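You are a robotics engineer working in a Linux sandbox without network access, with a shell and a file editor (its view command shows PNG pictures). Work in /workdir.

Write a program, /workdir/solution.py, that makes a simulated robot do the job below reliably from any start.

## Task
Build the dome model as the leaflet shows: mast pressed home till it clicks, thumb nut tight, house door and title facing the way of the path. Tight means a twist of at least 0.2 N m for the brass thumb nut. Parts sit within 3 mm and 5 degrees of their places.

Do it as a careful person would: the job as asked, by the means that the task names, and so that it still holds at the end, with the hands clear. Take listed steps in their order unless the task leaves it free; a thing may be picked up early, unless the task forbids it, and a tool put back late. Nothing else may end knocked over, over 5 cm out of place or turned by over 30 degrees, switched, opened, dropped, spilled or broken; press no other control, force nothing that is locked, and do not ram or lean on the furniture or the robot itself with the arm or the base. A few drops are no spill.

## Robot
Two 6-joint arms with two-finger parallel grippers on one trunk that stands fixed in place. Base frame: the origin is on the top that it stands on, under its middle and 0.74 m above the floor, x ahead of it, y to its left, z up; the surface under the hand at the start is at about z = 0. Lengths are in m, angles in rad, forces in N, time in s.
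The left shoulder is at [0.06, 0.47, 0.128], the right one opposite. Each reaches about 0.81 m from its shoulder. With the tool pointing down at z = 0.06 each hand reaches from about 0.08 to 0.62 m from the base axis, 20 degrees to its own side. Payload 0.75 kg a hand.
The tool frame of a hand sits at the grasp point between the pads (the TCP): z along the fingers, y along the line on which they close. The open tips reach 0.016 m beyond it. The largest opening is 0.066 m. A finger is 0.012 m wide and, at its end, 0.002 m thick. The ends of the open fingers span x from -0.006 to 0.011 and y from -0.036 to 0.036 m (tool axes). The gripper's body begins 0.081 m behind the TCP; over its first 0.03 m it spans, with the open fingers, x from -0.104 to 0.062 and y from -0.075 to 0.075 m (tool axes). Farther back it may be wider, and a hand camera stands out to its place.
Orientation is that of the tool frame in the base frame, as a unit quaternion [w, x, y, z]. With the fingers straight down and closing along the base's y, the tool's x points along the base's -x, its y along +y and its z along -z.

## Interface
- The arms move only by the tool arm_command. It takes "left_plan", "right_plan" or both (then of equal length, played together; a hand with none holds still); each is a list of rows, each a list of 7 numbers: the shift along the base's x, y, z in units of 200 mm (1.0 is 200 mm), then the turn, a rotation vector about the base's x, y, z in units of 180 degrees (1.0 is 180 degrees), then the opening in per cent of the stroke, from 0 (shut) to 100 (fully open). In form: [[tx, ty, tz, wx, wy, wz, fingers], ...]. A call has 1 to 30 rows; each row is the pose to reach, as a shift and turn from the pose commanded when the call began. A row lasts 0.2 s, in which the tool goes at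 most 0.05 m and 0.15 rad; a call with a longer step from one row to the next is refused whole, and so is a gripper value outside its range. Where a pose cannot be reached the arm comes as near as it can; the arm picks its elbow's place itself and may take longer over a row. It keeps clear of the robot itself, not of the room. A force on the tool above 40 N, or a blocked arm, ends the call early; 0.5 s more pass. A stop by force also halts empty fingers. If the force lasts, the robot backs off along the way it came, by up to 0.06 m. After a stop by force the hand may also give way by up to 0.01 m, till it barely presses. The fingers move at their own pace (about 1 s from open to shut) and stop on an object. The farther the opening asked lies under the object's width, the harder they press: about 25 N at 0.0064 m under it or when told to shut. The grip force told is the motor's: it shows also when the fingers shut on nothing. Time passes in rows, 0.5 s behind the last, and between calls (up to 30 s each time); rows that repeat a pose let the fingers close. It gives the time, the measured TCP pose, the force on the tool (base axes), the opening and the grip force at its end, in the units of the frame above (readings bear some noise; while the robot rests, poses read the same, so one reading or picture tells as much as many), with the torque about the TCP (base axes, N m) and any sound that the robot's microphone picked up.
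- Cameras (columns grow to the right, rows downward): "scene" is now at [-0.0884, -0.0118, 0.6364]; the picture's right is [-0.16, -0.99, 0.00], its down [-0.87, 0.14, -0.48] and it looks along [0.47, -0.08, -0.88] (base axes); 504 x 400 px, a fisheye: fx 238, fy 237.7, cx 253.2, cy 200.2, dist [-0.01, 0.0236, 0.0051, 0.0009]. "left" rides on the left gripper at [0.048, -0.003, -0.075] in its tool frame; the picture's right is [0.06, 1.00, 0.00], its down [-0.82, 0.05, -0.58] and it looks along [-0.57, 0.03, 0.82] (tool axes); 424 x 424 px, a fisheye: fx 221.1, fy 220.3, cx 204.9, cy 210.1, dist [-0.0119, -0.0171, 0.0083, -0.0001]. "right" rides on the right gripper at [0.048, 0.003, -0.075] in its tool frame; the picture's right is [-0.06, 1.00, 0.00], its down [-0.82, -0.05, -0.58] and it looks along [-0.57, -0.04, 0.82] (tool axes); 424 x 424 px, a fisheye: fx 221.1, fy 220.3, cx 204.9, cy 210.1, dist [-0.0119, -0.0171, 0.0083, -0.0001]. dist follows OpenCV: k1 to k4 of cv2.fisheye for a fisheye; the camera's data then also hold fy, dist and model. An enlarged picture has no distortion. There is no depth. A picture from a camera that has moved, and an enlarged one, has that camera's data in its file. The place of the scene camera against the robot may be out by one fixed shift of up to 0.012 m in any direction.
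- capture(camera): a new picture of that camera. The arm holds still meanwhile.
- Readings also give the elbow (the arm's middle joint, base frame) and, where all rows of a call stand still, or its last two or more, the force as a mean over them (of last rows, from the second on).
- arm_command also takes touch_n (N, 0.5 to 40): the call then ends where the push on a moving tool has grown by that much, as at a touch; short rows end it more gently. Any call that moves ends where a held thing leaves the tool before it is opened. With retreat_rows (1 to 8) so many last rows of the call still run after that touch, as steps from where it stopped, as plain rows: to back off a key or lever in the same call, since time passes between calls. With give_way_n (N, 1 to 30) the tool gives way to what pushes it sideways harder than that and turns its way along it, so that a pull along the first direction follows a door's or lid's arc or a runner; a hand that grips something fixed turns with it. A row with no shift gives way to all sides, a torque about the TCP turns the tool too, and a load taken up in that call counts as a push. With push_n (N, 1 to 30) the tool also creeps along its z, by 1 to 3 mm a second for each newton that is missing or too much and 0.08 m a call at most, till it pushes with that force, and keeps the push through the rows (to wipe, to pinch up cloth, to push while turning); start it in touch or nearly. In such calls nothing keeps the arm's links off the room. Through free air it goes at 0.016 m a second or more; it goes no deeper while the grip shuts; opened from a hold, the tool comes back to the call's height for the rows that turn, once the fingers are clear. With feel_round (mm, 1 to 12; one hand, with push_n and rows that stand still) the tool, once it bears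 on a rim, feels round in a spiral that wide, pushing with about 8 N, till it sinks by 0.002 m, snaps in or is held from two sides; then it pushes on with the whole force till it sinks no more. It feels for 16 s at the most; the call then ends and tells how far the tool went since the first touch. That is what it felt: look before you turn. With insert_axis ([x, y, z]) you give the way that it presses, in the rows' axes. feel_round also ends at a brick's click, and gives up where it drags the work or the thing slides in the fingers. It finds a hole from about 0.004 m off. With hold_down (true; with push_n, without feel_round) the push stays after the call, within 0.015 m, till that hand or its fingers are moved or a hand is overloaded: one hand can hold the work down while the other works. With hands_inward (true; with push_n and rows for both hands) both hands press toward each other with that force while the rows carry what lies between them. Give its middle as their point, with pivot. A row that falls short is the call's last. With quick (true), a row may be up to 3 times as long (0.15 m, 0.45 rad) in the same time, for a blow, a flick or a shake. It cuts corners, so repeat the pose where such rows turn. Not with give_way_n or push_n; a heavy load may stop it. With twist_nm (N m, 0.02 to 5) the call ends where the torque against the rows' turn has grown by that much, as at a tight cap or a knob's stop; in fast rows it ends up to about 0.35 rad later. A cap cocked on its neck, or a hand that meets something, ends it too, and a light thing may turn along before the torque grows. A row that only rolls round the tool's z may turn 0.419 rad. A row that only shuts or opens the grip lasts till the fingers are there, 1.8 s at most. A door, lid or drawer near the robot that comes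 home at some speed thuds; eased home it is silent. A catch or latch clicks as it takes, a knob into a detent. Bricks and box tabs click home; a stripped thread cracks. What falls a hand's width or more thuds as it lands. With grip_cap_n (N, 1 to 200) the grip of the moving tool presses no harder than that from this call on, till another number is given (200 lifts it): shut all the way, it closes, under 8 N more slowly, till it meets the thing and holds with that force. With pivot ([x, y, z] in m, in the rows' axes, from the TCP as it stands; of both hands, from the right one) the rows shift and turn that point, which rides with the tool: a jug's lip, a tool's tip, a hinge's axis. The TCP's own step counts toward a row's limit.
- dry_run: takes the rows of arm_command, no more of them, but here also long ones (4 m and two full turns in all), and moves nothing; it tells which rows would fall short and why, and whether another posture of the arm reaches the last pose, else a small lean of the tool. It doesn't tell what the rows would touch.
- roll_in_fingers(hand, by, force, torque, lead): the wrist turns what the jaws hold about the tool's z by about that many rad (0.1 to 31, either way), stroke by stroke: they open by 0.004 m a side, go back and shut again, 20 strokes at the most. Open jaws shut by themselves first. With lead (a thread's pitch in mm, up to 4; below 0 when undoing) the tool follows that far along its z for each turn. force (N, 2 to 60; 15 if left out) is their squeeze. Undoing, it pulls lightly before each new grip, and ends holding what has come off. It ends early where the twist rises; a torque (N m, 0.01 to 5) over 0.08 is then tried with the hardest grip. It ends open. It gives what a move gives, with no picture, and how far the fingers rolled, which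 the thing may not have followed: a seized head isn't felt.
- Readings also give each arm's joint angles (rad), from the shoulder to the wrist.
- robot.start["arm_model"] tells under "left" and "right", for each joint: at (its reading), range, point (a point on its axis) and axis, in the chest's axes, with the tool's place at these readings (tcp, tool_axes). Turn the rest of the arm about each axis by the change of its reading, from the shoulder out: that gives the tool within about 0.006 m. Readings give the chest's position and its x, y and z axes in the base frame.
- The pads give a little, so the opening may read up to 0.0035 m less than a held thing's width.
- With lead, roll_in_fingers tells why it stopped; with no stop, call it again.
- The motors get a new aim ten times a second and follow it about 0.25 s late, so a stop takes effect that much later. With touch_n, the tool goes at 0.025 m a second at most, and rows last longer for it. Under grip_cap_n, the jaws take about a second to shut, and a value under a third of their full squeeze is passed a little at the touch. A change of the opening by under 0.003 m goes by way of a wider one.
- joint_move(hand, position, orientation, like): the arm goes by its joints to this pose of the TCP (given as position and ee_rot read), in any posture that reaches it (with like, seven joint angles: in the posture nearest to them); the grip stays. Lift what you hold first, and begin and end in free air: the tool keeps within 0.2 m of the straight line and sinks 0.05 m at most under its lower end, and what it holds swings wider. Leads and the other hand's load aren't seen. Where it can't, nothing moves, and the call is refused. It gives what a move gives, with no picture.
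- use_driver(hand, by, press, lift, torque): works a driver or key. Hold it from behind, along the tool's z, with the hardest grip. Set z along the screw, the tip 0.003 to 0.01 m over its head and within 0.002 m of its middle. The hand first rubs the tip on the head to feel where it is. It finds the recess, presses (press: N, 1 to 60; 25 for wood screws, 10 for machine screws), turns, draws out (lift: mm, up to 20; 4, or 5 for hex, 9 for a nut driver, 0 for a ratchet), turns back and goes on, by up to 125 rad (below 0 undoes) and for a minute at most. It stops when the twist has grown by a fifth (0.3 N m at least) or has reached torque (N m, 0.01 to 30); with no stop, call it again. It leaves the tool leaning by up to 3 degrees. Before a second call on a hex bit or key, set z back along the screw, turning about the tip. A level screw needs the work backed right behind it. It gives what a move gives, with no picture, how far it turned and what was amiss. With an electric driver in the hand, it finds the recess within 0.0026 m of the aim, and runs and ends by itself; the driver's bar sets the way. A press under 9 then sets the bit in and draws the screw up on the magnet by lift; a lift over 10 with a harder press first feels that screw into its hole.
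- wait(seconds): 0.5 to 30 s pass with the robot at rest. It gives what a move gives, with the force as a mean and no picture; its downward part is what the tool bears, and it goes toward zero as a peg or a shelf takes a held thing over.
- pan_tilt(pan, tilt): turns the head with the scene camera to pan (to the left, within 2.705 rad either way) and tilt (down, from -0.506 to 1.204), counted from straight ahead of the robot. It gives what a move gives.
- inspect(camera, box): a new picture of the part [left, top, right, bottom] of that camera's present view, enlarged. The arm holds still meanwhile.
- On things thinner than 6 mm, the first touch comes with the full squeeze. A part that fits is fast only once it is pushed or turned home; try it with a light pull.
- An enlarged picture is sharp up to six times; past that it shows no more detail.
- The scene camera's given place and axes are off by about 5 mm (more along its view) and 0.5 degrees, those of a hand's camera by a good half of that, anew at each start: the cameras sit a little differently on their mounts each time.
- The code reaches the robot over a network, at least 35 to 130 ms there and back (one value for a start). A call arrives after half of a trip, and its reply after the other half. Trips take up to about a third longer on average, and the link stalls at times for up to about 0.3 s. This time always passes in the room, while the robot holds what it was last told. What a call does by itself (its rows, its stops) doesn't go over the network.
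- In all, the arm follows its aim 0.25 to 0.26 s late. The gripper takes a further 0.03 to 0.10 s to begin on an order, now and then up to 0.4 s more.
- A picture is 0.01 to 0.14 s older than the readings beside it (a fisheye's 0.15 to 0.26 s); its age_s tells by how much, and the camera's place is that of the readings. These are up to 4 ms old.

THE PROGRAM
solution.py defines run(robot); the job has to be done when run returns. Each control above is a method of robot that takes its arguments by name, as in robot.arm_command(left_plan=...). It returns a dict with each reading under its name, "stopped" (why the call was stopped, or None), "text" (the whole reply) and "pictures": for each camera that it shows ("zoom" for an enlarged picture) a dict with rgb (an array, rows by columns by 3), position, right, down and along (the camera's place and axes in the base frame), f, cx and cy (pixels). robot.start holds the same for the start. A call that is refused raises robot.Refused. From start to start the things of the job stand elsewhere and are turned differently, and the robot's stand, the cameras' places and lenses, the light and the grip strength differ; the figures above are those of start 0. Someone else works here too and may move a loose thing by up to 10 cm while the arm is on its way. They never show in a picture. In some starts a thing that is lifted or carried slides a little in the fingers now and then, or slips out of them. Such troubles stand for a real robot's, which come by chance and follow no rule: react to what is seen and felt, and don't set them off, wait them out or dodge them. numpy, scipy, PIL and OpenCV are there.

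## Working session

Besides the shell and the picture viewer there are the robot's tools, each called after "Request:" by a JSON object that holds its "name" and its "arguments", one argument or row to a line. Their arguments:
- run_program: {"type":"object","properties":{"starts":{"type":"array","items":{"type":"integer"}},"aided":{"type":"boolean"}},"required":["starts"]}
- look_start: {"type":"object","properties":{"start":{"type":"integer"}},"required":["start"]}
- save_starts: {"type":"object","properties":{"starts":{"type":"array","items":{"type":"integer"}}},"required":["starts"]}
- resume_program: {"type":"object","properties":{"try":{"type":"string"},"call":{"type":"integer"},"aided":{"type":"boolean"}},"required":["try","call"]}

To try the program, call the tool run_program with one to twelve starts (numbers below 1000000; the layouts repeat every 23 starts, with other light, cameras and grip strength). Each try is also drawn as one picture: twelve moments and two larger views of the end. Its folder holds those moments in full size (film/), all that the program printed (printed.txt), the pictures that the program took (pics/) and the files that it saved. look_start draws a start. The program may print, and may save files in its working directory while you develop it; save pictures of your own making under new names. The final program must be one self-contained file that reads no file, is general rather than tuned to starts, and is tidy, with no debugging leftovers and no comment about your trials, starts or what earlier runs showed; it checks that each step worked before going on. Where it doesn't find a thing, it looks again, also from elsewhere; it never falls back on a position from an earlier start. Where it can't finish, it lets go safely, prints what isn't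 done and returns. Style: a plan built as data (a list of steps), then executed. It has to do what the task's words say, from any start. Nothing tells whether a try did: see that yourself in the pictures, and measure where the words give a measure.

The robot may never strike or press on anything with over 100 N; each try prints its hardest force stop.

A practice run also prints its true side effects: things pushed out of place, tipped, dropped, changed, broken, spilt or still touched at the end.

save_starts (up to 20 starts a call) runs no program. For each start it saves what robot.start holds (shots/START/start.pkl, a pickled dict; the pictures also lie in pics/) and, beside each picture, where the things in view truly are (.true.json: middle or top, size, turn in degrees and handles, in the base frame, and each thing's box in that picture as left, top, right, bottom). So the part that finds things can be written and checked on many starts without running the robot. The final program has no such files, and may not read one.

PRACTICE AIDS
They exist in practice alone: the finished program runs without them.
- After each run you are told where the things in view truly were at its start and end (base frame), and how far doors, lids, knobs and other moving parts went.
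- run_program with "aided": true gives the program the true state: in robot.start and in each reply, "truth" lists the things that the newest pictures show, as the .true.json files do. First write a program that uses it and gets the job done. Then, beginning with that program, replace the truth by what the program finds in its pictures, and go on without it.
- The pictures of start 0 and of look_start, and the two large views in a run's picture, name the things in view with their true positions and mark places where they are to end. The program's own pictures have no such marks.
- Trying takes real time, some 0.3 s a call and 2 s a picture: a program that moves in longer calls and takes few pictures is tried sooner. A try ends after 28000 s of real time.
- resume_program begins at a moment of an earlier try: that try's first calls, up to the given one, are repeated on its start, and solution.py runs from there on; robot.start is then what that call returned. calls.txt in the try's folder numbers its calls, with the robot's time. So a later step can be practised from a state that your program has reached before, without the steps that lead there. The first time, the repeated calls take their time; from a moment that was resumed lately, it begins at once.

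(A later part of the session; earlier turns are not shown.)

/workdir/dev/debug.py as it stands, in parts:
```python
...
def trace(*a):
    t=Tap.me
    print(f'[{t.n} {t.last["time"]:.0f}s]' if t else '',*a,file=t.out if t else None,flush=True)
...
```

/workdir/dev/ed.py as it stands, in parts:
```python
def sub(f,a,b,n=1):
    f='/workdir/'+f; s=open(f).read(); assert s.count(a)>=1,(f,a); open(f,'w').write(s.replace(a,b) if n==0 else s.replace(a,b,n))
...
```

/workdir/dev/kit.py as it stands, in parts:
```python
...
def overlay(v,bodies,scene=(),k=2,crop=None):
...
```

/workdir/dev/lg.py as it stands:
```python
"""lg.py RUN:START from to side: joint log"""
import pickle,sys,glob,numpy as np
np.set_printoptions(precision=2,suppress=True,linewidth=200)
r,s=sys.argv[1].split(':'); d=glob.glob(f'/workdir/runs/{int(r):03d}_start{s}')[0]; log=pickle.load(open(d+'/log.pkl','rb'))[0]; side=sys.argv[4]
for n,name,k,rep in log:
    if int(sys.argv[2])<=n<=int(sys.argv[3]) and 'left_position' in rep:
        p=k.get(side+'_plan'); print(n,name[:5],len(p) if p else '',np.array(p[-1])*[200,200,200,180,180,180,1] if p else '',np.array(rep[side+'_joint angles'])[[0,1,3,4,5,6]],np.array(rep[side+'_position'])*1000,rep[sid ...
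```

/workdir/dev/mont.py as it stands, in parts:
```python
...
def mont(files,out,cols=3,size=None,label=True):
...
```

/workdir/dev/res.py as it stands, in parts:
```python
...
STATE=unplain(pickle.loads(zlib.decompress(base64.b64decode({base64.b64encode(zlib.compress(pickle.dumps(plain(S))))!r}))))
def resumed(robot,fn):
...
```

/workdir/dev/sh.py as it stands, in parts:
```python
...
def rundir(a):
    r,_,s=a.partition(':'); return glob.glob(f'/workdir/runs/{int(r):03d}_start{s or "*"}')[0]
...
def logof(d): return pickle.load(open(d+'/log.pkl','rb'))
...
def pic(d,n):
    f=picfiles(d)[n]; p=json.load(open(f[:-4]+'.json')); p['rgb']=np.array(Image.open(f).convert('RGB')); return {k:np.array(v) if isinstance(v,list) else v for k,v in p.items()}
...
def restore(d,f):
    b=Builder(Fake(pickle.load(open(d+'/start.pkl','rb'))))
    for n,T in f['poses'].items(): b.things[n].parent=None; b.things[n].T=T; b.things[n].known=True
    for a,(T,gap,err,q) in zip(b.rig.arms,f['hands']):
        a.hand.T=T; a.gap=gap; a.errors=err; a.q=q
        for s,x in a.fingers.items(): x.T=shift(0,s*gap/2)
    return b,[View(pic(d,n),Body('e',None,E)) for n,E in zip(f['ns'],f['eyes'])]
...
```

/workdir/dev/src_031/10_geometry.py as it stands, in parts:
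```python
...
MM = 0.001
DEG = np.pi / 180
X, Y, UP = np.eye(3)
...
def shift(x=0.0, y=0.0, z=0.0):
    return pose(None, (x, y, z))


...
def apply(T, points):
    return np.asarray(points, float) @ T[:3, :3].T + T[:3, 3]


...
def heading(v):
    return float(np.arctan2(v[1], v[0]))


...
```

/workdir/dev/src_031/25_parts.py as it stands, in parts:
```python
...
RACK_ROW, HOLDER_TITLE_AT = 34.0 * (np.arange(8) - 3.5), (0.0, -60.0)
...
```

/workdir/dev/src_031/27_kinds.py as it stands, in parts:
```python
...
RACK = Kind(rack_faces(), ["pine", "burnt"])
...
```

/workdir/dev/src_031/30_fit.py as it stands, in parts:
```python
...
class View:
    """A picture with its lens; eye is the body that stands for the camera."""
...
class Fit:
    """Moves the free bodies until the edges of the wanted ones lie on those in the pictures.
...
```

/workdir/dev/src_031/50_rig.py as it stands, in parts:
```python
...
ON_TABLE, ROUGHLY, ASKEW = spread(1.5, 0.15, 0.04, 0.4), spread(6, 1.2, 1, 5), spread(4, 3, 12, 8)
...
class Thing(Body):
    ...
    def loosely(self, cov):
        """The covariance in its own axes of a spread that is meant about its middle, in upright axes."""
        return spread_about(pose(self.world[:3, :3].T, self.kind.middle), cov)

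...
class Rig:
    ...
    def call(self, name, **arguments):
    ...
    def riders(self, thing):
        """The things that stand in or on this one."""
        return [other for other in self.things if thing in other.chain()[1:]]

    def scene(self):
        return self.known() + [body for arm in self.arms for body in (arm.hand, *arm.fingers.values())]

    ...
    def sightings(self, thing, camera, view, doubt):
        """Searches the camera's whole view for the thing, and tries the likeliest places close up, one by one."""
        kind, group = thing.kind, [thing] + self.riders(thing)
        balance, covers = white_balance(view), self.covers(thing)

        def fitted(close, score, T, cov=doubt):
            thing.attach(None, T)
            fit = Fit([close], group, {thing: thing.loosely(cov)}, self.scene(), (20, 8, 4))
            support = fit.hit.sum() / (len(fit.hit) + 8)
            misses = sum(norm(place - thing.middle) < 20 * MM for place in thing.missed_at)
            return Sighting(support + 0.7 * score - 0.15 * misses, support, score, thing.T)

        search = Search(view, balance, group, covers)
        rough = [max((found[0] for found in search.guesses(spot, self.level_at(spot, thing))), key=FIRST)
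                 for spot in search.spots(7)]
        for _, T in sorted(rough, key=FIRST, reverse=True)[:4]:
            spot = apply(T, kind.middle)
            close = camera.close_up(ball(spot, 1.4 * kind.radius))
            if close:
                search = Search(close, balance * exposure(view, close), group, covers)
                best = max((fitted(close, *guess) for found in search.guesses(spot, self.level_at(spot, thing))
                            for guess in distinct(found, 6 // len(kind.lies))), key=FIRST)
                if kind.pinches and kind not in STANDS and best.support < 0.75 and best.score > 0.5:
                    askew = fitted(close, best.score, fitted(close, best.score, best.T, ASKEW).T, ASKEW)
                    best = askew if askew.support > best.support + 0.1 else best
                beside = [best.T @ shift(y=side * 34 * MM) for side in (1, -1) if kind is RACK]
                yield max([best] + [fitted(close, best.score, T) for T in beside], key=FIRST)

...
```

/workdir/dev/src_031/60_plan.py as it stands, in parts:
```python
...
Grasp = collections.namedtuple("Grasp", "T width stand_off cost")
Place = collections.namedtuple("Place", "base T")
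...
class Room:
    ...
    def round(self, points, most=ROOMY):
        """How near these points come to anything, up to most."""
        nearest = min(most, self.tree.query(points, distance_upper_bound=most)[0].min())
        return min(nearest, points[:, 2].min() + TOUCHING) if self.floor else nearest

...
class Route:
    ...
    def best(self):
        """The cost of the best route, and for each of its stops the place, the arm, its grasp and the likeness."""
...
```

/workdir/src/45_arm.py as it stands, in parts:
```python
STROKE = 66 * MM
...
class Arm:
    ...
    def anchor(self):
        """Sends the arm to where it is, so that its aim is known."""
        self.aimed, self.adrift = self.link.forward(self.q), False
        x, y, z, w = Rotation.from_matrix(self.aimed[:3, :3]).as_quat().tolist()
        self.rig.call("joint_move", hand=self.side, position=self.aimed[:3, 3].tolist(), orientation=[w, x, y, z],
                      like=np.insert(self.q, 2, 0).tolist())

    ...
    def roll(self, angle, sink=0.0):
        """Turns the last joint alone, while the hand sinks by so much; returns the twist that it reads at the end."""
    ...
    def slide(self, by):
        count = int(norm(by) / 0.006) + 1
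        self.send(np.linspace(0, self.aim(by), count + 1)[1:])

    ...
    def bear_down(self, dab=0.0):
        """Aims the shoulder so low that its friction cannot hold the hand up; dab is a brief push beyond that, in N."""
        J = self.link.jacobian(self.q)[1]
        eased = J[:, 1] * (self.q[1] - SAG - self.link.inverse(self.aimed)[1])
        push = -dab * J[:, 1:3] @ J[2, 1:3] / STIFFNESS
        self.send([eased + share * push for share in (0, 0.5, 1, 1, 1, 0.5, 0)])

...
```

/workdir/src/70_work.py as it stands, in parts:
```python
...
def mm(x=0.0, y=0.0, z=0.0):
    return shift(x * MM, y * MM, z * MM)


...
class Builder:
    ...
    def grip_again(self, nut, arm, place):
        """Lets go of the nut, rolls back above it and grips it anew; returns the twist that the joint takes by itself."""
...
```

View /workdir/v/a.png

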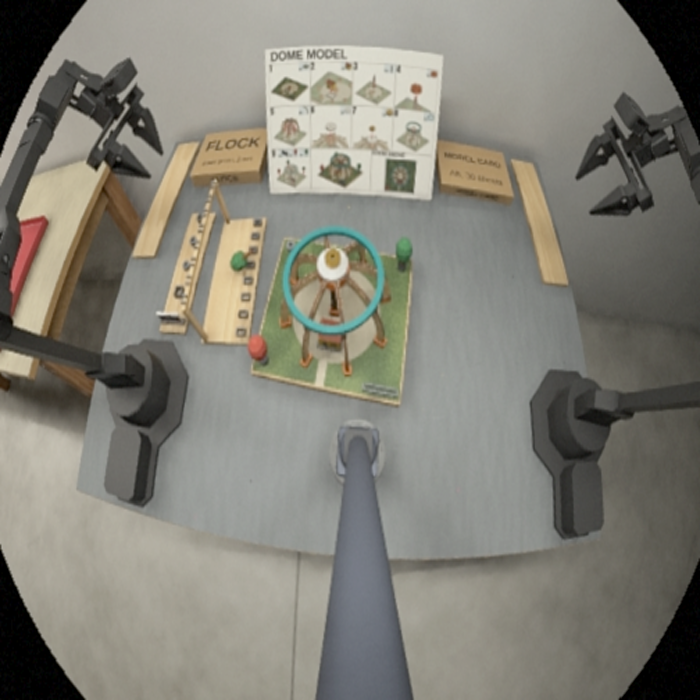

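```bash
cd /workdir/dev; cat > an56.py <<'E'
from sh import *
d=rundir('31:56'); L,F,_=logof(d)
f=[f for f in F if 33 in f['ns']][0]
b,_=restore(d,f); rig=b.rig
rig.camera.eye.T=f['scene_eye']
rack=b.things['rack']
for k,y in enumerate(RACK_ROW):
    t=b.things[f'rib {k+1}']; t.parent=rack; t.T=mm(0,y)
view=View(pic(d,9),rig.camera.eye); close=View(pic(d,16),rig.camera.eye)
group=[rack]+rig.riders(rack)
for t in rig.things: t.known=t.name in('board','leaflet')
T0=f['free']['rack'] if 'rack' in f['free'] else rack.T
ims=[]
for s in (0,1,-1):
    rack.T=T0@shift(y=s*34*MM)
    for rep in range(3):
        fit=Fit([close],group,{rack:rack.loosely(ROUGHLY)},rig.scene(),(20,8,4))
        print(s,rack.middle/MM,round(heading(rack.T[:,0])/DEG,1),fit.hit.sum(),len(fit.hit),round(fit.hit.sum()/(len(fit.hit)+8),2))
    ims.append(overlay(close,group,rig.scene()))
mont(ims,'/workdir/v/a.png',3,600)
E
python an56.py; sed -n 14,17p ../runs/031_start56/calls.txt | cut -c1-200
```

```text
0 [ 417.36  265.57   65.28] -91.3 1073 1348 0.79
0 [ 417.32  265.52   65.23] -91.3 1086 1358 0.8
0 [ 417.39  265.57   65.19] -91.3 1073 1349 0.79
1 [ 450.72  264.56   65.89] -91.2 948 1306 0.72
1 [ 450.49  264.49   66.14] -91.2 944 1303 0.72
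1 [ 450.32  264.44   66.28] -91.2 951 1307 0.72
-1 [ 382.99  266.17   65.34] -91.3 1256 1379 0.91
-1 [ 382.94  266.13   65.36] -91.3 1264 1383 0.91
-1 [ 382.96  266.13   65.35] -91.3 1259 1382 0.91
14 23.7 s inspect
15 25.1 s inspect
16 33.1 s inspect
17 43.4 s inspect
```

View /workdir/v/a.png

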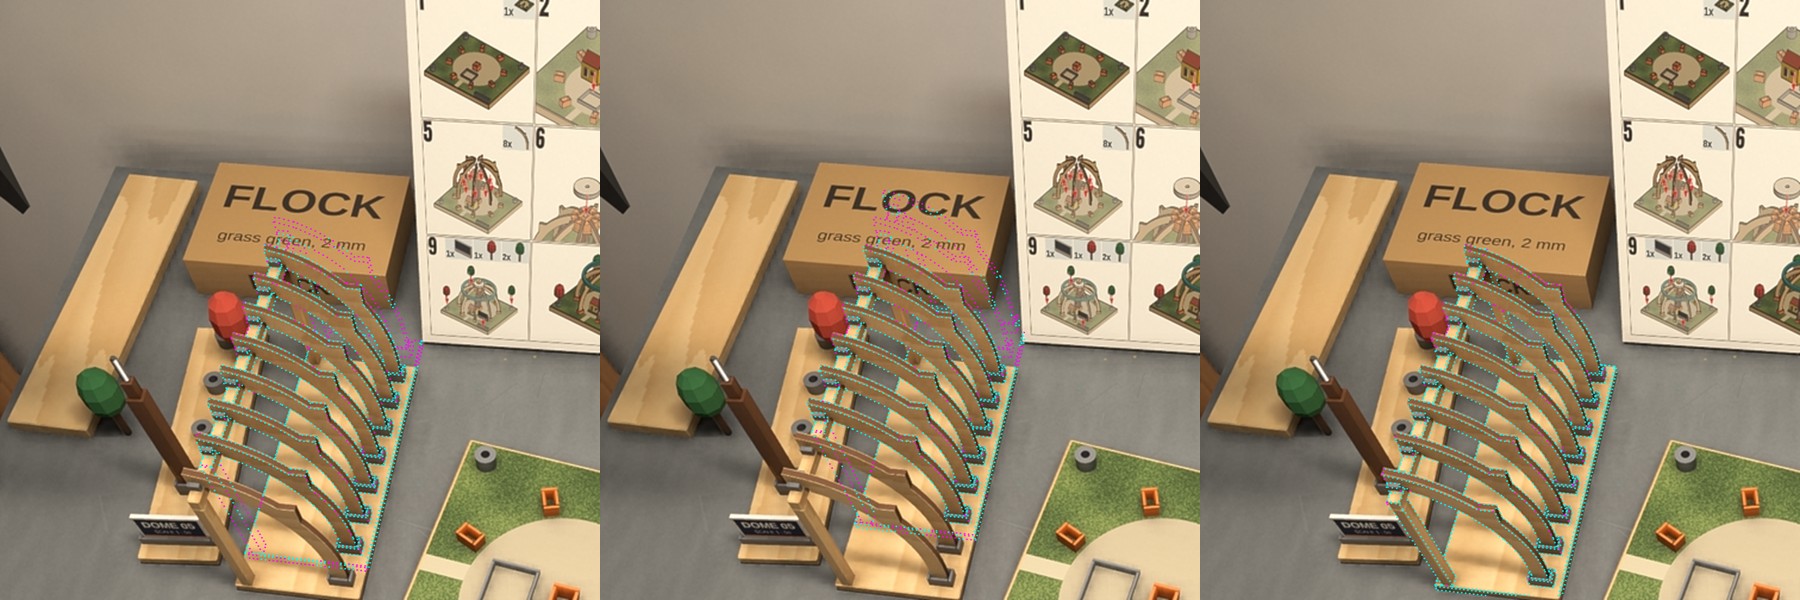

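```bash
cd /workdir/dev; python - <<'E'
from ed import *
sub('/workdir/src/50_rig.py','beside = [best.T @ shift(y=side * 34 * MM) for side in (1, -1) if kind is RACK]','beside = [best.T @ shift(y=slots * 34 * MM) for slots in (-3, -2, -1, 1, 2, 3) if kind is RACK]')
E
cat ed.py; cat >> an56.py <<'E'
class Cam:
    def close_up(s,p): return close
rack.T=T0
for seen in rig.sightings(rack,Cam(),view,ROUGHLY):
    print(apply(seen.T,RACK.middle)/MM,seen[:3]); break
E
python an56.py | tail -1; grep -n beside ../src/50_rig.py
```

```text
def sub(f,a,b,n=1):
    f='/workdir/'+f; s=open(f).read(); assert s.count(a)>=1,(f,a); open(f,'w').write(s.replace(a,b) if n==0 else s.replace(a,b,n))
def between(f,a,b,new):
    """replaces from a up to (not including) b"""
    f='/workdir/'+f; s=open(f).read(); i=s.index(a); j=s.index(b,i+len(a)) if b else len(s); open(f,'w').write(s[:i]+new+s[j:])
[ 417.15  265.48   65.4 ] (np.float64(1.1313409547737943), np.float64(0.7886178861788617), 0.4896043837070465)
252:                beside = [best.T @ shift(y=side * 34 * MM) for side in (1, -1) if kind is RACK]
253:                yield max([best] + [fitted(close, best.score, T) for T in beside], key=FIRST)Traceback (most recent call last):
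  File "<stdin>", line 2, in <module>
  File "/workdir/dev/ed.py", line 2, in sub
    f='/workdir/'+f; s=open(f).read(); assert s.count(a)>=1,(f,a); open(f,'w').write(s.replace(a,b) if n==0 else s.replace(a,b,n))
                       ~~~~^^^
FileNotFoundError: [Errno 2] No such file or directory: '/workdir//workdir/src/50_rig.py'
```

```bash
cd /workdir/dev; python - <<'E'
from ed import *
sub('src/50_rig.py','beside = [best.T @ shift(y=side * 34 * MM) for side in (1, -1) if kind is RACK]','beside = [best.T @ shift(y=slots * 34 * MM) for slots in (-3, -2, -1, 1, 2, 3) if kind is RACK]')
E
python an56.py | tail -1; grep -n "wring\|heard" ../runs/031_start64/trace.txt | cut -c1-200 | tail -32; cat x3.py
```

```text
[ 382.88  266.1    65.42] (np.float64(1.2543609996294154), np.float64(0.9116379310344828), 0.4896043837070465)
126:[163 206s]    >> arm_command heard: snap
759:[918 1008s] wring 0.13 [ 0.  2.  0.]
765:[934 1029s] wring 0.1 [ 2.   2.5  2.5  0.5  0.5  0.5]
771:[950 1050s] wring 0.07 [ 2.5  3.   3.   1.   2.   4. ]
777:[966 1071s] wring 0.09 [ 4.  0.  2.  2.  4.  0.]
783:[982 1093s] wring 0.11 [  4.   4.   2.   1.   1.  11.]
789:[998 1114s] wring 0.1 [ 11.   3.   1.   2.   2.   2.]
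795:[1024 1150s] wring 0.09 [ 3.  3.  1.  0.  2.  1.  0.  2.  1.  1.  2.  1.  1.  2.  1.  1.]
801:[1056 1194s] wring 0.08 [  3.    3.5   1.5   0.5   1.5   0.5   1.5   2.5   0.5   1.5   2.5   4.5   3.5   1.5   4.5   7.5  11.5  15.5   7.5  13.5  12.5  23.5]
821:[1090 1231s] wring 0.08 [ 23.5  18.   20.   18.    6.   15.   10. ]
827:[1106 1248s] wring 0.08 [ 20.  10.  19.  16.  13.   6.   5.]
847:[1139 1281s] wring 0.08 [ 19.  11.  19.  17.  14.   6.   6.]
867:[1172 1313s] wring 0.08 [ 19.   8.  20.  13.  15.  10.   4.]
889:[1207 1351s] wring 0.08 [ 20.   6.  16.  16.  12.   6.   4.]
909:[1240 1384s] wring 0.08 [ 16.   3.  22.  17.  17.   9.   2.]
929:[1273 1416s] wring 0.08 [ 22.   3.  16.  20.  22.  15.   1.]
950:[1307 1450s] wring 0.08 [ 22.   3.  13.  17.  18.  11.   9.]
970:[1340 1482s] wring 0.08 [ 18.   4.  10.  19.  12.  11.   7.]
991:[1374 1516s] wring 0.08 [ 19.   6.  10.  19.  18.  16.   6.]
1011:[1407 1548s] wring 0.08 [ 19.   4.  11.  24.  21.  14.  13.]
1017:[1423 1566s] wring 0.08 [ 24.   6.   6.  17.  15.  13.  10.]
1037:[1456 1599s] wring 0.08 [ 17.   8.   4.  19.  16.  12.  15.]
1057:[1489 1631s] wring 0.08 [ 19.   4.   0.  17.  21.  13.   7.]
1078:[1523 1667s] wring 0.08 [ 21.   9.   1.  17.  19.  17.  10.]
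1100:[1558 1704s] wring 0.08 [ 19.  13.   3.  13.  17.  13.  12.]
1120:[1591 1737s] wring 0.08 [ 17.  10.   3.  16.  22.  17.   9.]

SIDE,LATCHED,POPS=1,False,(2,3,4,5)
def exp(b):
    rig=b.rig; arm=rig.arms[SIDE]; nut=b.things['nut']; place=Place(b.things['mast'],mm(z=138.6)); rig.latched=LATCHED
    arm.grasp=Grasp(*STATE['f']['grasps'][SIDE]); arm.opening=0.0; arm.aimed=STATE['aims'][SIDE]; arm.adrift=False
    old=b.wring; count=[0]
    def truth():
        t={x['name'][:4]:x for x in rig.robot.last.get('truth') or [] if x['name'][:4] in('crow','site')}
        return np.round((np.array(t['crow']['centre'])-np.array(t['site']['centre']))*1000-(0,0,124)) if len(t)==2 else ''
    def wring(*a):
        r=old(*a); count[0]+=1
        if count[0] in POPS or r>0.21 and POPS:
            n=0
            while rig.latched and n<12: arm.slide(-3*MM*-UP); n+=1
            trace('PULLED',n,truth()); arm.slide(-3*MM*n*UP); arm.bear_down(); arm.roll(-0.6); trace('rolled',truth())
        return r
    b.wring=wring
    ob=arm.bear_down
    def bd(dab=0.0):
        ob(dab); trace('bear',dab,truth(),rig.robot.last[arm.side+'_wrist_force'])
    arm.bear_down=bd
    b.screw_down(arm,place)
def run(robot): resumed(robot,exp)
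```

```bash
cd /workdir/dev; cat res.py; cat mk.sh; sed -n 796,832p ../runs/031_start64/trace.txt | cut -c1-200; python lg.py 31:64 1056 1092 right 2>&1 | cut -c1-220 | tail -40; grep -l twist_nm *.py
```

```text
"""res.py RUN:START CALL -> dev/state.py : the builder's state after the fit whose last picture is CALL"""
from sh import *
import base64,zlib
d=rundir(sys.argv[1]); n=int(sys.argv[2]); L,F,X=logof(d)
f=[f for f in F if max(f['ns'])<=n][-1]; print('state of call',max(f['ns']))
st=pickle.load(open(d+'/start.pkl','rb'))
if 'state' in st: mounts=st['state']['mounts']; st=st['state']['start']
else:
    b=Builder(Fake(st)); mounts=[a.camera.eye.T for a in b.rig.arms]
    st={k:v for k,v in st.items() if k not in('truth','text')}; st['pictures']={c:{**p,'rgb':p['rgb']*0} for c,p in st['pictures'].items()}
P=f['poses']
if 'parents' not in f:
    near=lambda a,b,r:np.linalg.norm((P[a]-P[b])[:2,3])<r
    f['parents']={k:(('mast' if k in('hub','disc') else 'board') if k not in('board','ring','nut') and near(k,'board',.12) else 'holder' if k in('title','mast') else 'rack' if k[:3]=='rib' else None,k=='mast') for k in P}
    f['scene_eye']=f['eyes'][1]
aims=[None,None]
for m,nm,k,r in L[:n]:
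    for i,side in enumerate(('left','right')):
        if nm=='joint_move' and k['hand']==side:
            w,x,y,z=k['orientation']; aims[i]=pose(Rotation.from_quat([x,y,z,w]).as_matrix(),k['position'])
        elif nm=='arm_command' and side+'_plan' in k and aims[i] is not None: aims[i]=moved_by(aims[i],np.array(k[side+'_plan'][-1][:6])*ROW_UNITS)
S=dict(aims=aims,start=st,mounts=mounts,f={k:f.get(k) for k in('poses','parents','scene_eye','hands','covs','grasps')})
def plain(x):
    if isinstance(x,np.ndarray): return ('A',x.shape,str(x.dtype),x.tobytes())
    if isinstance(x,dict): return {k:plain(v) for k,v in x.items()}
    if isinstance(x,(list,tuple)): return [plain(v) for v in x]
    return x.item() if isinstance(x,np.generic) else x
open('state.py','w').write(f'''
import base64,zlib
def unplain(x):
    if isinstance(x,tuple): return np.frombuffer(x[3],x[2]).reshape(x[1]).copy()
    if isinstance(x,dict): return {{k:unplain(v) for k,v in x.items()}}
    return [unplain(v) for v in x] if isinstance(x,list) else x
STATE=unplain(pickle.loads(zlib.decompress(base64.b64decode({base64.b64encode(zlib.compress(pickle.dumps(plain(S))))!r}))))
def resumed(robot,fn):
    class R:
        start={{**STATE['start'],'state':STATE}}; Refused=robot.Refused
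        def __getattr__(s,k): return getattr(robot,k)
    def g(b):
        f=STATE['f']; rig=b.rig; b.surveyed=True; rig.camera.eye.T=f['scene_eye']
        for i,(a,m,h) in enumerate(zip(rig.arms,STATE['mounts'],f['hands'])):
            a.camera.eye.T=m; a.errors=h[2]; a.hand.T=h[0]
            a.cov=f['covs'][i] if f['covs'] else block_diag(a.cov[:9,:9]*0.01,PLAY)
        for k,T in f['poses'].items(): t=b.things[k]; t.parent,t.T,t.known=None,T,True
        for k,(p,fast) in f['parents'].items():
            if k not in f['poses']: continue
            t=b.things[k]; t.fast=fast
            if p and p.endswith('hand'):
                i=p.startswith('right'); a=rig.arms[i]; t.attach(a.hand); a.held=t; a.opening=0.0; a.grasp=Grasp(*f['grasps'][i])
            elif p: t.attach(b.things[p])
        rig.call('wait',seconds=0.5)
        for a in rig.arms:
            if not a.held: a.opening=min(STROKE,a.gap)
        fn(b)
    guarded(R(),g)
''')
#!/bin/bash
# usage: mk.sh file...   (src modules below 90 + debug + given dev files)
cd /workdir; cat src/[0-8]*.py dev/debug.py "$@" > solution.py; python -m py_compile solution.py && wc -l solution.py
[1031 1158s]   fit [1029, 1030, 1031]  nut:0.80 mast:0.89 board:0.95 rack:0.94 | left hand[-0.1 -0.1 0.1 -0.  0. -0. ] right hand[ 0.  0.1 -0.1 -0.  0.  0. ] nut[-0. -0.2 -0.9 0. -0. -0.2] mast[ 0. -0
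[1031 1158s] nut [ 0.1  0.   1.2  0.8] hand [-0.6 -1.1 20.3]
[1032 1160s] shut nut 26.2 [0]
[1035 1160s]   fit [1033, 1034, 1035]  nut:0.73 mast:0.86 board:0.94 rack:0.91 | left hand[ 0.1 0.1 -0. -0. -0. -0. ] right hand[ 0.2 -0.1 -0.  0. -0.  0. ] nut[ 0.  0. -0.1 0.1 0.1 0. ] mast[ 0. -0. 
[1035 1160s] nut [ 0.   0.   1.2  1. ] hand [ 0.6 -0.7 20.4]
[1056 1194s] wring 0.08 [  3.    3.5   1.5   0.5   1.5   0.5   1.5   2.5   0.5   1.5   2.5   4.5   3.5   1.5   4.5   7.5  11.5  15.5   7.5  13.5  12.5  23.5]
[1063 1203s]   fit [1061, 1062, 1063]  nut:0.73 mast:0.84 board:0.94 rack:0.91 | left hand[ 0.  0.1 -0.1 -0. -0. -0.1] right hand[ 0. 0. -0. -0. 0. -0.] nut[ 0.1 -0.1 -0.7 -0.2 0.1 0.4] mast[ 0. -0. -
[1063 1203s] nut [ 0.1  0.1  0.5  1. ] hand [-3.9 -3.  19.3]
[1067 1206s]   fit [1065, 1066, 1067]  nut:0.76 board:0.95 rack:0.91 | left hand[ 0.1 0.1 0.2 0.1 -0. -0. ] right hand[-0.2 -0.  0. -0.1 -0.  0. ] nut[ 0.  0.  0. -0.1 0.1 0.2] board[ 0. -0. -0. 0. 0.
[1068 1208s]    leg [-1.  -2.7  4.2  0.2  0.   0.3]
[1071 1208s]   fit [1069, 1070, 1071]  nut:0.73 board:0.96 rack:0.90 | left hand[ 0.  0.1 0.  0. -0. -0. ] right hand[-0.  0.2 0. -0. -0.  0. ] nut[ 0.1 -0. -0.1 0.1 0.  0.4] board[-0. -0. 0. 0. -0. 0
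[1071 1208s]    line 9.9 [-1.  -2.5 -0. ] [ 0.3  0.1  0.8] 
[1072 1211s]    line -0.8 [-4.8  1.8  0. ] [ 1.1 -0.3  0.8] 
[1073 1213s]    line 0.3 [-0.3 -0.3  0. ] [ 1.1 -0.3  0.7] 
[1074 1214s]    creep 17.9 [-0.3 -0.4 -0. ] 0.6 [5.0, 10.3, 3.4]
[1075 1215s]    creep 14.4 [ 1.1 -0.5 -0. ] 0.0 [4.5, 9.3, 3.6]
[1076 1216s]    creep 12.1 [ 1.4  0.3 -0. ] 0.7 [4.1, 9.4, 2.1]
[1077 1216s]    creep 8.9 [ 1.2 -0.4 -0. ] 0.4 [4.9, 9.4, 3.2]
[1078 1217s]    creep 5.8 [ 1.4 -0.1 -0. ] 0.2 [3.1, 7.1, 1.6]
[1079 1218s]    creep 2.4 [ 1.2 -0.7 -0. ] 0.0 [4.2, 9.1, 1.7]
[1080 1219s]    creep -0.3 [ 1.4 -0.4 -0. ] 0.0 [4.9, 10.1, 3.0]
[1080 1219s] near nut [-1.3  0.7 -0.3 -1.2  0.3 -0.8]
[1081 1220s] shut nut 25.8 [0]
[1084 1220s]   fit [1082, 1083, 1084]  nut:0.72 mast:0.86 board:0.94 rack:0.90 | left hand[ 0. -0.1 0. -0. -0.  0. ] right hand[ 0.2 -0.2 0.1 0.1 -0. -0. ] nut[-0.  0.1 0.1 0. -0.1 0.4] mast[-0. 0. 0.
[1084 1220s] nut [-0.1  0.1  0.5  1. ] hand [-0.  -0.1 20.3]
[1090 1231s] wring 0.08 [ 23.5  18.   20.   18.    6.   15.   10. ]
[1096 1236s]   fit [1094, 1095, 1096]  nut:0.77 mast:0.86 board:0.94 rack:0.91 | left hand[ 0.1 -0.  0.  0.  0. -0. ] right hand[ 0.  0.2 -0.1 -0. -0. -0. ] nut[ 0.1 -0.1 -0.1 0.1 -0.2 -0.4] mast[ 0. 
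[1096 1236s] nut [-0.   0.2  0.4  0.9] hand [ 1.  -0.1 21.5]
[1097 1238s] shut nut 26.2 [0]
[1100 1238s]   fit [1098, 1099, 1100]  nut:0.73 mast:0.85 board:0.94 rack:0.89 | left hand[-0.  0.1 0.1 0. -0. -0. ] right hand[ 0.1 -0.2 -0.  0. -0.  0. ] nut[-0.1 0.1 0.1 0. -0.2 -0.2] mast[ 0. -0. 
[1100 1238s] nut [-0.1  0.1  0.4  0.8] hand [ 0.4 -0.6 21.7]
[1106 1248s] wring 0.08 [ 20.  10.  19.  16.  13.   6.   5.]
[1112 1253s]   fit [1110, 1111, 1112]  nut:0.78 mast:0.91 board:0.93 rack:0.91 | left hand[-0.1 -0.1 0.  0.  0.  0. ] right hand[-0.2 0.1 0.1 -0.1 -0.  0. ] nut[-0.  0.  0.1 -0.2 0.4 -0.4] mast[ 0. -0
[1112 1253s] nut [-0.1  0.   0.6  1. ] hand [-1.3 -2.2 24.1]
[1116 1256s]   fit [1114, 1115, 1116]  nut:0.74 board:0.95 rack:0.90 | left hand[ 0.1 0.1 0. -0. -0.  0. ] right hand[-0.1 0. -0.1 0.1 0. -0. ] nut[ 0.1 -0.1 -0.3 0.2 0.2 -0.4] board[ 0.1 -0. -0. -0. 
[1117 1258s]    leg [ 1.1 -4.4  9.2  0.6 -0.3 -0.3]
[1120 1258s]   fit [1118, 1119, 1120]  nut:0.74 board:0.96 rack:0.92 | left hand[-0.  0.1 0.  0.  0.  0. ] right hand[ 0.1 0.1 0.1 -0.  0.  0. ] nut[-0. -0.  0. -0. -0.1 -0.3] board[-0. -0. 0. -0. -0.
1056 arm_c 5 [-0.   -0.   -0.02  0.33  0.37 -5.71  0.  ] [ 1.14  0.54  0.95 -0.02  1.59  2.69] [279.   -2.2 180.1] [1.9, 3.1, -0.2] 0.0248
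1057 arm_c 3 [ 0.    0.    0.    0.    0.    0.   60.61] [ 1.15  0.54  0.95 -0.02  1.6   2.7 ] [276.2  -3.8 180.2] [0.1, -0.3, -0.7] 0.0398
1058 arm_c 11 [  0.     0.     0.    -9.1  -10.22 158.52  60.61] [ 1.15  0.54  0.95 -0.02  1.61 -0.07] [275.8  -5.2 180.7] [-1.7, -5.1, -3.4] 0.0398
1059 arm_c 11 [  0.     0.     0.    -9.1  -10.22 158.52  60.61] [ 1.15  0.54  0.96 -0.03  1.6  -2.84] [276.3  -4.5 179.1] [-1.2, 0.9, -1.3] 0.0398
1060 arm_c 5 [  0.     0.     0.     0.82   0.92 -14.27  60.61] [ 1.15  0.54  0.96 -0.02  1.6  -2.6 ] [275.9  -5.  179. ] [-1.0, -3.3, -2.1] 0.0398
1064 arm_c 8 [ 0.98  2.18 30.36 -0.36  0.17 -0.01 60.61] [ 1.15  0.56  0.79 -0.02  1.73 -2.6 ] [276.8  -3.3 215.2] [-4.2, -8.0, -3.0] 0.0398
1068 arm_c 3 [ 2.21 -5.46 -0.58 -0.36  0.55  0.31 60.61] [ 1.14  0.56  0.8  -0.02  1.73 -2.61] [280.   -6.  210.4] [2.4, 6.2, 3.7] 0.0398
1072 arm_c 9 [-0.99 -2.55 -6.89  0.    0.    0.   60.61] [ 1.13  0.56  0.85 -0.02  1.7  -2.62] [283.9 -10.2 199.6] [4.8, 9.9, 2.8] 0.0398
1073 arm_c 10 [-4.85  1.77  0.81  0.    0.    0.   60.61] [ 1.13  0.56  0.84 -0.02  1.71 -2.62] [279.4  -8.1 200.7] [4.5, 10.4, 3.0] 0.0398
1074 arm_c 1 [-0.18 -0.15 -3.   -0.   -0.    0.   60.61] [ 1.13  0.56  0.85 -0.02  1.7  -2.61] [279.3  -8.  198.3] [5.0, 10.3, 3.4] 0.0398
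1075 arm_c 1 [-0.15 -0.23 -3.   -0.   -0.    0.   60.61] [ 1.14  0.55  0.87 -0.02  1.68 -2.61] [277.9  -7.9 194.8] [4.5, 9.3, 3.6] 0.0398
1076 arm_c 1 [ 0.36 -0.29 -3.   -0.   -0.    0.   60.61] [ 1.14  0.55  0.89 -0.02  1.67 -2.61] [277.6  -8.7 192.5] [4.1, 9.4, 2.1] 0.0398
1077 arm_c 1 [ 0.36  0.13 -3.   -0.   -0.    0.   60.61] [ 1.14  0.55  0.9  -0.02  1.66 -2.61] [277.8  -8.  189.3] [4.9, 9.4, 3.2] 0.0398
1078 arm_c 1 [ 0.36 -0.23 -3.   -0.   -0.    0.   60.61] [ 1.14  0.55  0.92 -0.02  1.65 -2.61] [277.6  -8.4 186.2] [3.1, 7.1, 1.6] 0.0398
1079 arm_c 1 [ 0.36 -0.04 -3.   -0.   -0.    0.   60.61] [ 1.14  0.55  0.93 -0.02  1.64 -2.61] [277.8  -7.8 182.8] [4.2, 9.1, 1.7] 0.0398
1080 arm_c 1 [ 0.29 -0.3  -2.4  -0.   -0.    0.   60.61] [ 1.14  0.55  0.94 -0.02  1.63 -2.61] [277.6  -8.1 180.1] [4.9, 10.1, 3.0] 0.0398
1081 arm_c 3 [0. 0. 0. 0. 0. 0. 0.] [ 1.14  0.54  0.94 -0.02  1.63 -2.61] [278.8  -8.9 179.9] [3.9, 8.1, 1.2] 0.0258
1085 arm_c 5 [-0.   -0.   -0.02  0.26  0.3  -5.72  0.  ] [ 1.14  0.54  0.95 -0.02  1.62 -2.52] [279.   -8.7 180. ] [4.3, 9.3, 2.3] 0.0258
1086 arm_c 5 [-0.   -0.   -0.02  0.26  0.3  -5.72  0.  ] [ 1.14  0.54  0.95 -0.02  1.62 -2.42] [279.3  -8.8 180.1] [2.7, 2.7, -0.4] 0.0258
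1087 arm_c 5 [-0.   -0.   -0.02  0.26  0.3  -5.72  0.  ] [ 1.13  0.54  0.95 -0.02  1.62 -2.32] [280.2  -8.9 180.2] [2.6, 3.0, 0.4] 0.0262
1088 arm_c 5 [-0.   -0.   -0.02  0.26  0.3  -5.72  0.  ] [ 1.13  0.54  0.95 -0.02  1.61 -2.22] [281.5  -9.1 180.2] [3.9, 5.1, -0.2] 0.0258
1089 arm_c 5 [-0.   -0.   -0.02  0.26  0.3  -5.72  0.  ] [ 1.13  0.54  0.95 -0.02  1.61 -2.12] [282.8  -9.4 180.2] [5.7, 6.5, 0.0] 0.0255
1090 arm_c 5 [-0.   -0.   -0.02  0.26  0.3  -5.72  0.  ] [ 1.13  0.54  0.95 -0.03  1.61 -2.02] [284.   -9.8 180. ] [7.9, 11.1, 2.7] 0.0255
1091 arm_c 3 [ 0.    0.    0.    0.    0.    0.   60.61] [ 1.13  0.53  0.96 -0.02  1.62 -2.01] [279.  -10.4 180.1] [1.1, 2.4, -1.1] 0.0405
1092 arm_c 7 [ 0.    0.    0.   -2.13 -2.48 47.79 60.61] [ 1.13  0.53  0.96 -0.02  1.62 -2.84] [278.1 -10.7 180.6] [-0.4, -1.4, -0.8] 0.0405
```

```bash
cd /workdir/dev; python res.py 31:64 1084; cat > x4.py <<'E'

def exp(b):
    rig=b.rig; arm=rig.arms[1]; nut=b.things['nut']; place=Place(b.things['mast'],mm(z=138.6)); rig.latched=True
    arm.grasp=Grasp(*STATE['f']['grasps'][1]); arm.opening=0.0; arm.aimed=STATE['aims'][1]; arm.adrift=False
    def twist(angle,limit,step):
        n=int(abs(angle)/step+0.999); q0=arm.q[5]
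        rows=np.linspace(0,1,n+1)[1:,None]*np.r_[0,0,0,angle*arm.aimed[:3,2]]
        r=rig.call('arm_command',**arm.rows(rows),twist_nm=limit)
        trace('TWIST',angle,limit,step,'| turned',round(arm.q[5]-q0,3),r['stopped'],r['right_moment'],r['right_grip_force'],r['right_finger_gap'])
        arm.anchor()
    for limit,step in ((0.2,0.03),(0.24,0.03),(0.28,0.03),(0.2,0.1),(0.24,0.1),(0.28,0.1),(0.32,0.1)):
        arm.bear_down()
        twist(0.6,limit,step)
        b.grip_again(nut,arm,place)
    r=rig.call('roll_in_fingers',hand='right',by=1.0,force=60,torque=0.25); trace('ROLL',r['text'])
    arm.opening=STROKE*0.6
    arm.anchor(); arm.slide(0.036*UP)
    for limit in (0.02,0.05): twist(0.6,limit,0.03)
    b.grip_again(nut,arm,place)
    arm.bear_down()
    trace('UNDO',[round(arm.roll(-0.02),2) for _ in range(25)])
def run(robot): resumed(robot,exp)
E
./mk.sh dev/state.py dev/x4.py
```

```text
state of call 1084
2397 solution.py
```

Request:
{"name": "resume_program", "arguments": {
  "try": "031_start64",
  "call": 1084,
  "aided": true
}}

```text
start 64: the program ran to its end; ended at 1540 s after 200 calls; force stops 0; side effects: site disc is still touched; picture: runs/035_start64/film.png
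truly, at the start (base frame, m): site board middle [0.299, -0.001, 0.018], turned -90.0 degrees; plywood rib middle [0.208, 0.276, 0.074], turned -100.0 degrees; plywood rib middle [0.241, 0.27, 0.074], turned -100.0 degrees; plywood rib middle [0.275, 0.264, 0.074], turned -100.0 degrees; plywood rib middle [0.308, 0.258, 0.074], turned -100.0 degrees; plywood rib middle [0.342, 0.252, 0.074], turned -100.0 degrees; plywood rib middle [0.375, 0.245, 0.074], turned -100.0 degrees; plywood rib middle [0.408, 0.239, 0.074], turned -100.0 degrees; plywood rib middle [0.442, 0.233, 0.074], turned -100.0 degrees; green model tree middle [0.542, 0.302, 0.038], turned -74.0 degrees; green model tree middle [0.443, 0.457, 0.038], turned 92.0 degrees; red model tree middle [0.541, 0.437, 0.038], turned -4.0 degrees; title plate middle [0.241, 0.386, 0.026], turned -90.0 degrees; model house middle [0.211, -0.369, 0.023], turned -174.0 degrees; crown hub middle [0.491, -0.074, 0.009], turned 180.0 degrees; clamp disc middle [0.116, -0.229, 0.004], turned -140.0 degrees
truly, at the end (base frame, m): site board middle [0.282, -0.019, 0.018], turned -92.0 degrees; plywood rib middle [0.298, -0.078, 0.083], turned -70.0 degrees; plywood rib middle [0.333, -0.049, 0.082], turned -25.0 degrees; plywood rib middle [0.248, -0.072, 0.084], turned -114.0 degrees; plywood rib middle [0.337, -0.003, 0.081], turned 20.0 degrees; plywood rib middle [0.226, -0.034, 0.082], turned -160.0 degrees; plywood rib middle [0.311, 0.032, 0.082], turned 65.0 degrees; plywood rib middle [0.232, 0.01, 0.081], turned 155.0 degrees; plywood rib middle [0.267, 0.037, 0.082], turned 110.0 degrees; green model tree middle [0.542, 0.302, 0.038], turned -74.0 degrees; green model tree middle [0.443, 0.457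, 0.038], turned 92.0 degrees; red model tree middle [0.541, 0.437, 0.038], turned -4.0 degrees; title plate middle [0.241, 0.386, 0.026], turned -90.0 degrees; model house middle [0.233, -0.017, 0.043], turned -92.0 degrees; crown hub middle [0.275, -0.022, 0.155], turned 5.0 degrees; clamp disc middle [0.276, -0.02, 0.168], turned -38.0 degrees
<run_path>.Trouble: the fingers have missed the nut
```

```bash
cd /workdir; grep -E "TWIST|ROLL|UNDO|heard|>>|Trouble|nut \[|shut" runs/035_start64/trace.txt | cut -c1-420
```

```text
[3 1226s]    >> arm_command stopped in row 4 (right hand): the torque grew by the amount asked; the commanded pose is now the measured one
[3 1226s] TWIST 0.6 0.2 0.03 | turned 0.07 stopped in row 4 (right hand): the torque grew by the amount asked; the commanded pose is now the measured one [-0.08, 0.05, -0.13] 23.2 0.0258
[24 1246s] near nut [-0.5 -0.2 -0.4 -0.9  0.5 -0.5]
[25 1248s] shut nut 25.8 [0]
[27 1252s]    >> arm_command stopped in row 5 (right hand): the torque grew by the amount asked; the commanded pose is now the measured one
[27 1252s] TWIST 0.6 0.24 0.03 | turned 0.105 stopped in row 5 (right hand): the torque grew by the amount asked; the commanded pose is now the measured one [-0.05, 0.01, -0.13] 22.9 0.0258
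[48 1272s] near nut [-1.  -0.1 -1.8 -0.9  0.4 -0.8]
[49 1274s] shut nut 25.8 [0]
[51 1282s] TWIST 0.6 0.28 0.03 | turned 0.588 None [-0.08, -0.03, 0.25] 23.2 0.0258
[73 1306s] near nut [-0.8 -0.1  0.7 -0.7  0.5 -0.4]
[74 1307s] shut nut 25.8 [0]
[76 1310s]    >> arm_command stopped in row 3 (right hand): the torque grew by the amount asked; the commanded pose is now the measured one
[76 1310s] TWIST 0.6 0.2 0.1 | turned 0.096 stopped in row 3 (right hand): the torque grew by the amount asked; the commanded pose is now the measured one [-0.02, 0.01, -0.2] 22.9 0.0258
[98 1332s] near nut [-0.7 -0.3 -2.6 -0.7  0.5  0.2]
[99 1333s] shut nut 25.8 [0]
[101 1336s]    >> arm_command stopped in row 3 (right hand): the torque grew by the amount asked; the commanded pose is now the measured one
[101 1336s] TWIST 0.6 0.24 0.1 | turned 0.11 stopped in row 3 (right hand): the torque grew by the amount asked; the commanded pose is now the measured one [-0.11, -0.03, -0.17] 22.9 0.0258
[122 1357s] near nut [-1.2 -0.5 -0.3 -0.8  0.5 -0.2]
[123 1358s] shut nut 25.8 [0]
[125 1363s] TWIST 0.6 0.28 0.1 | turned 0.583 None [-0.05, 0.0, 0.26] 22.8 0.0258
[146 1384s] near nut [-0.5  0.3 -0.2 -0.5  0.4 -0.5]
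[147 1385s] shut nut 25.8 [0]
[149 1390s] TWIST 0.6 0.32 0.1 | turned 0.587 None [-0.04, 0.09, 0.29] 23.5 0.0255
[170 1410s] near nut [-1.1 -0.6 -0.4 -0.9  0.7 -0.1]
[171 1412s] shut nut 25.8 [0]
[172 1495s]    >> roll_in_fingers fingers rolled: 0.157 | strokes: 3 | stopped: the arm has no room for the strokes
[172 1495s] ROLL time: 1494.6
[174 1498s]    >> arm_command heard: pop
[175 1506s] TWIST 0.6 0.02 0.03 | turned 0.593 None [0.06, -0.03, 0.1] 22.6 0.0476
[177 1515s] TWIST 0.6 0.05 0.03 | turned 0.593 None [-0.15, 0.16, 0.04] 22.3 0.0473
[199 1539s] near nut [-0.8  0.3  0.8 -0.5 -0.1 -0.5]
[200 1540s] shut nut 47.3 [0]
    raise Trouble(f"the fingers have missed the {part.name}")
<run_path>.Trouble: the fingers have missed the nut
```

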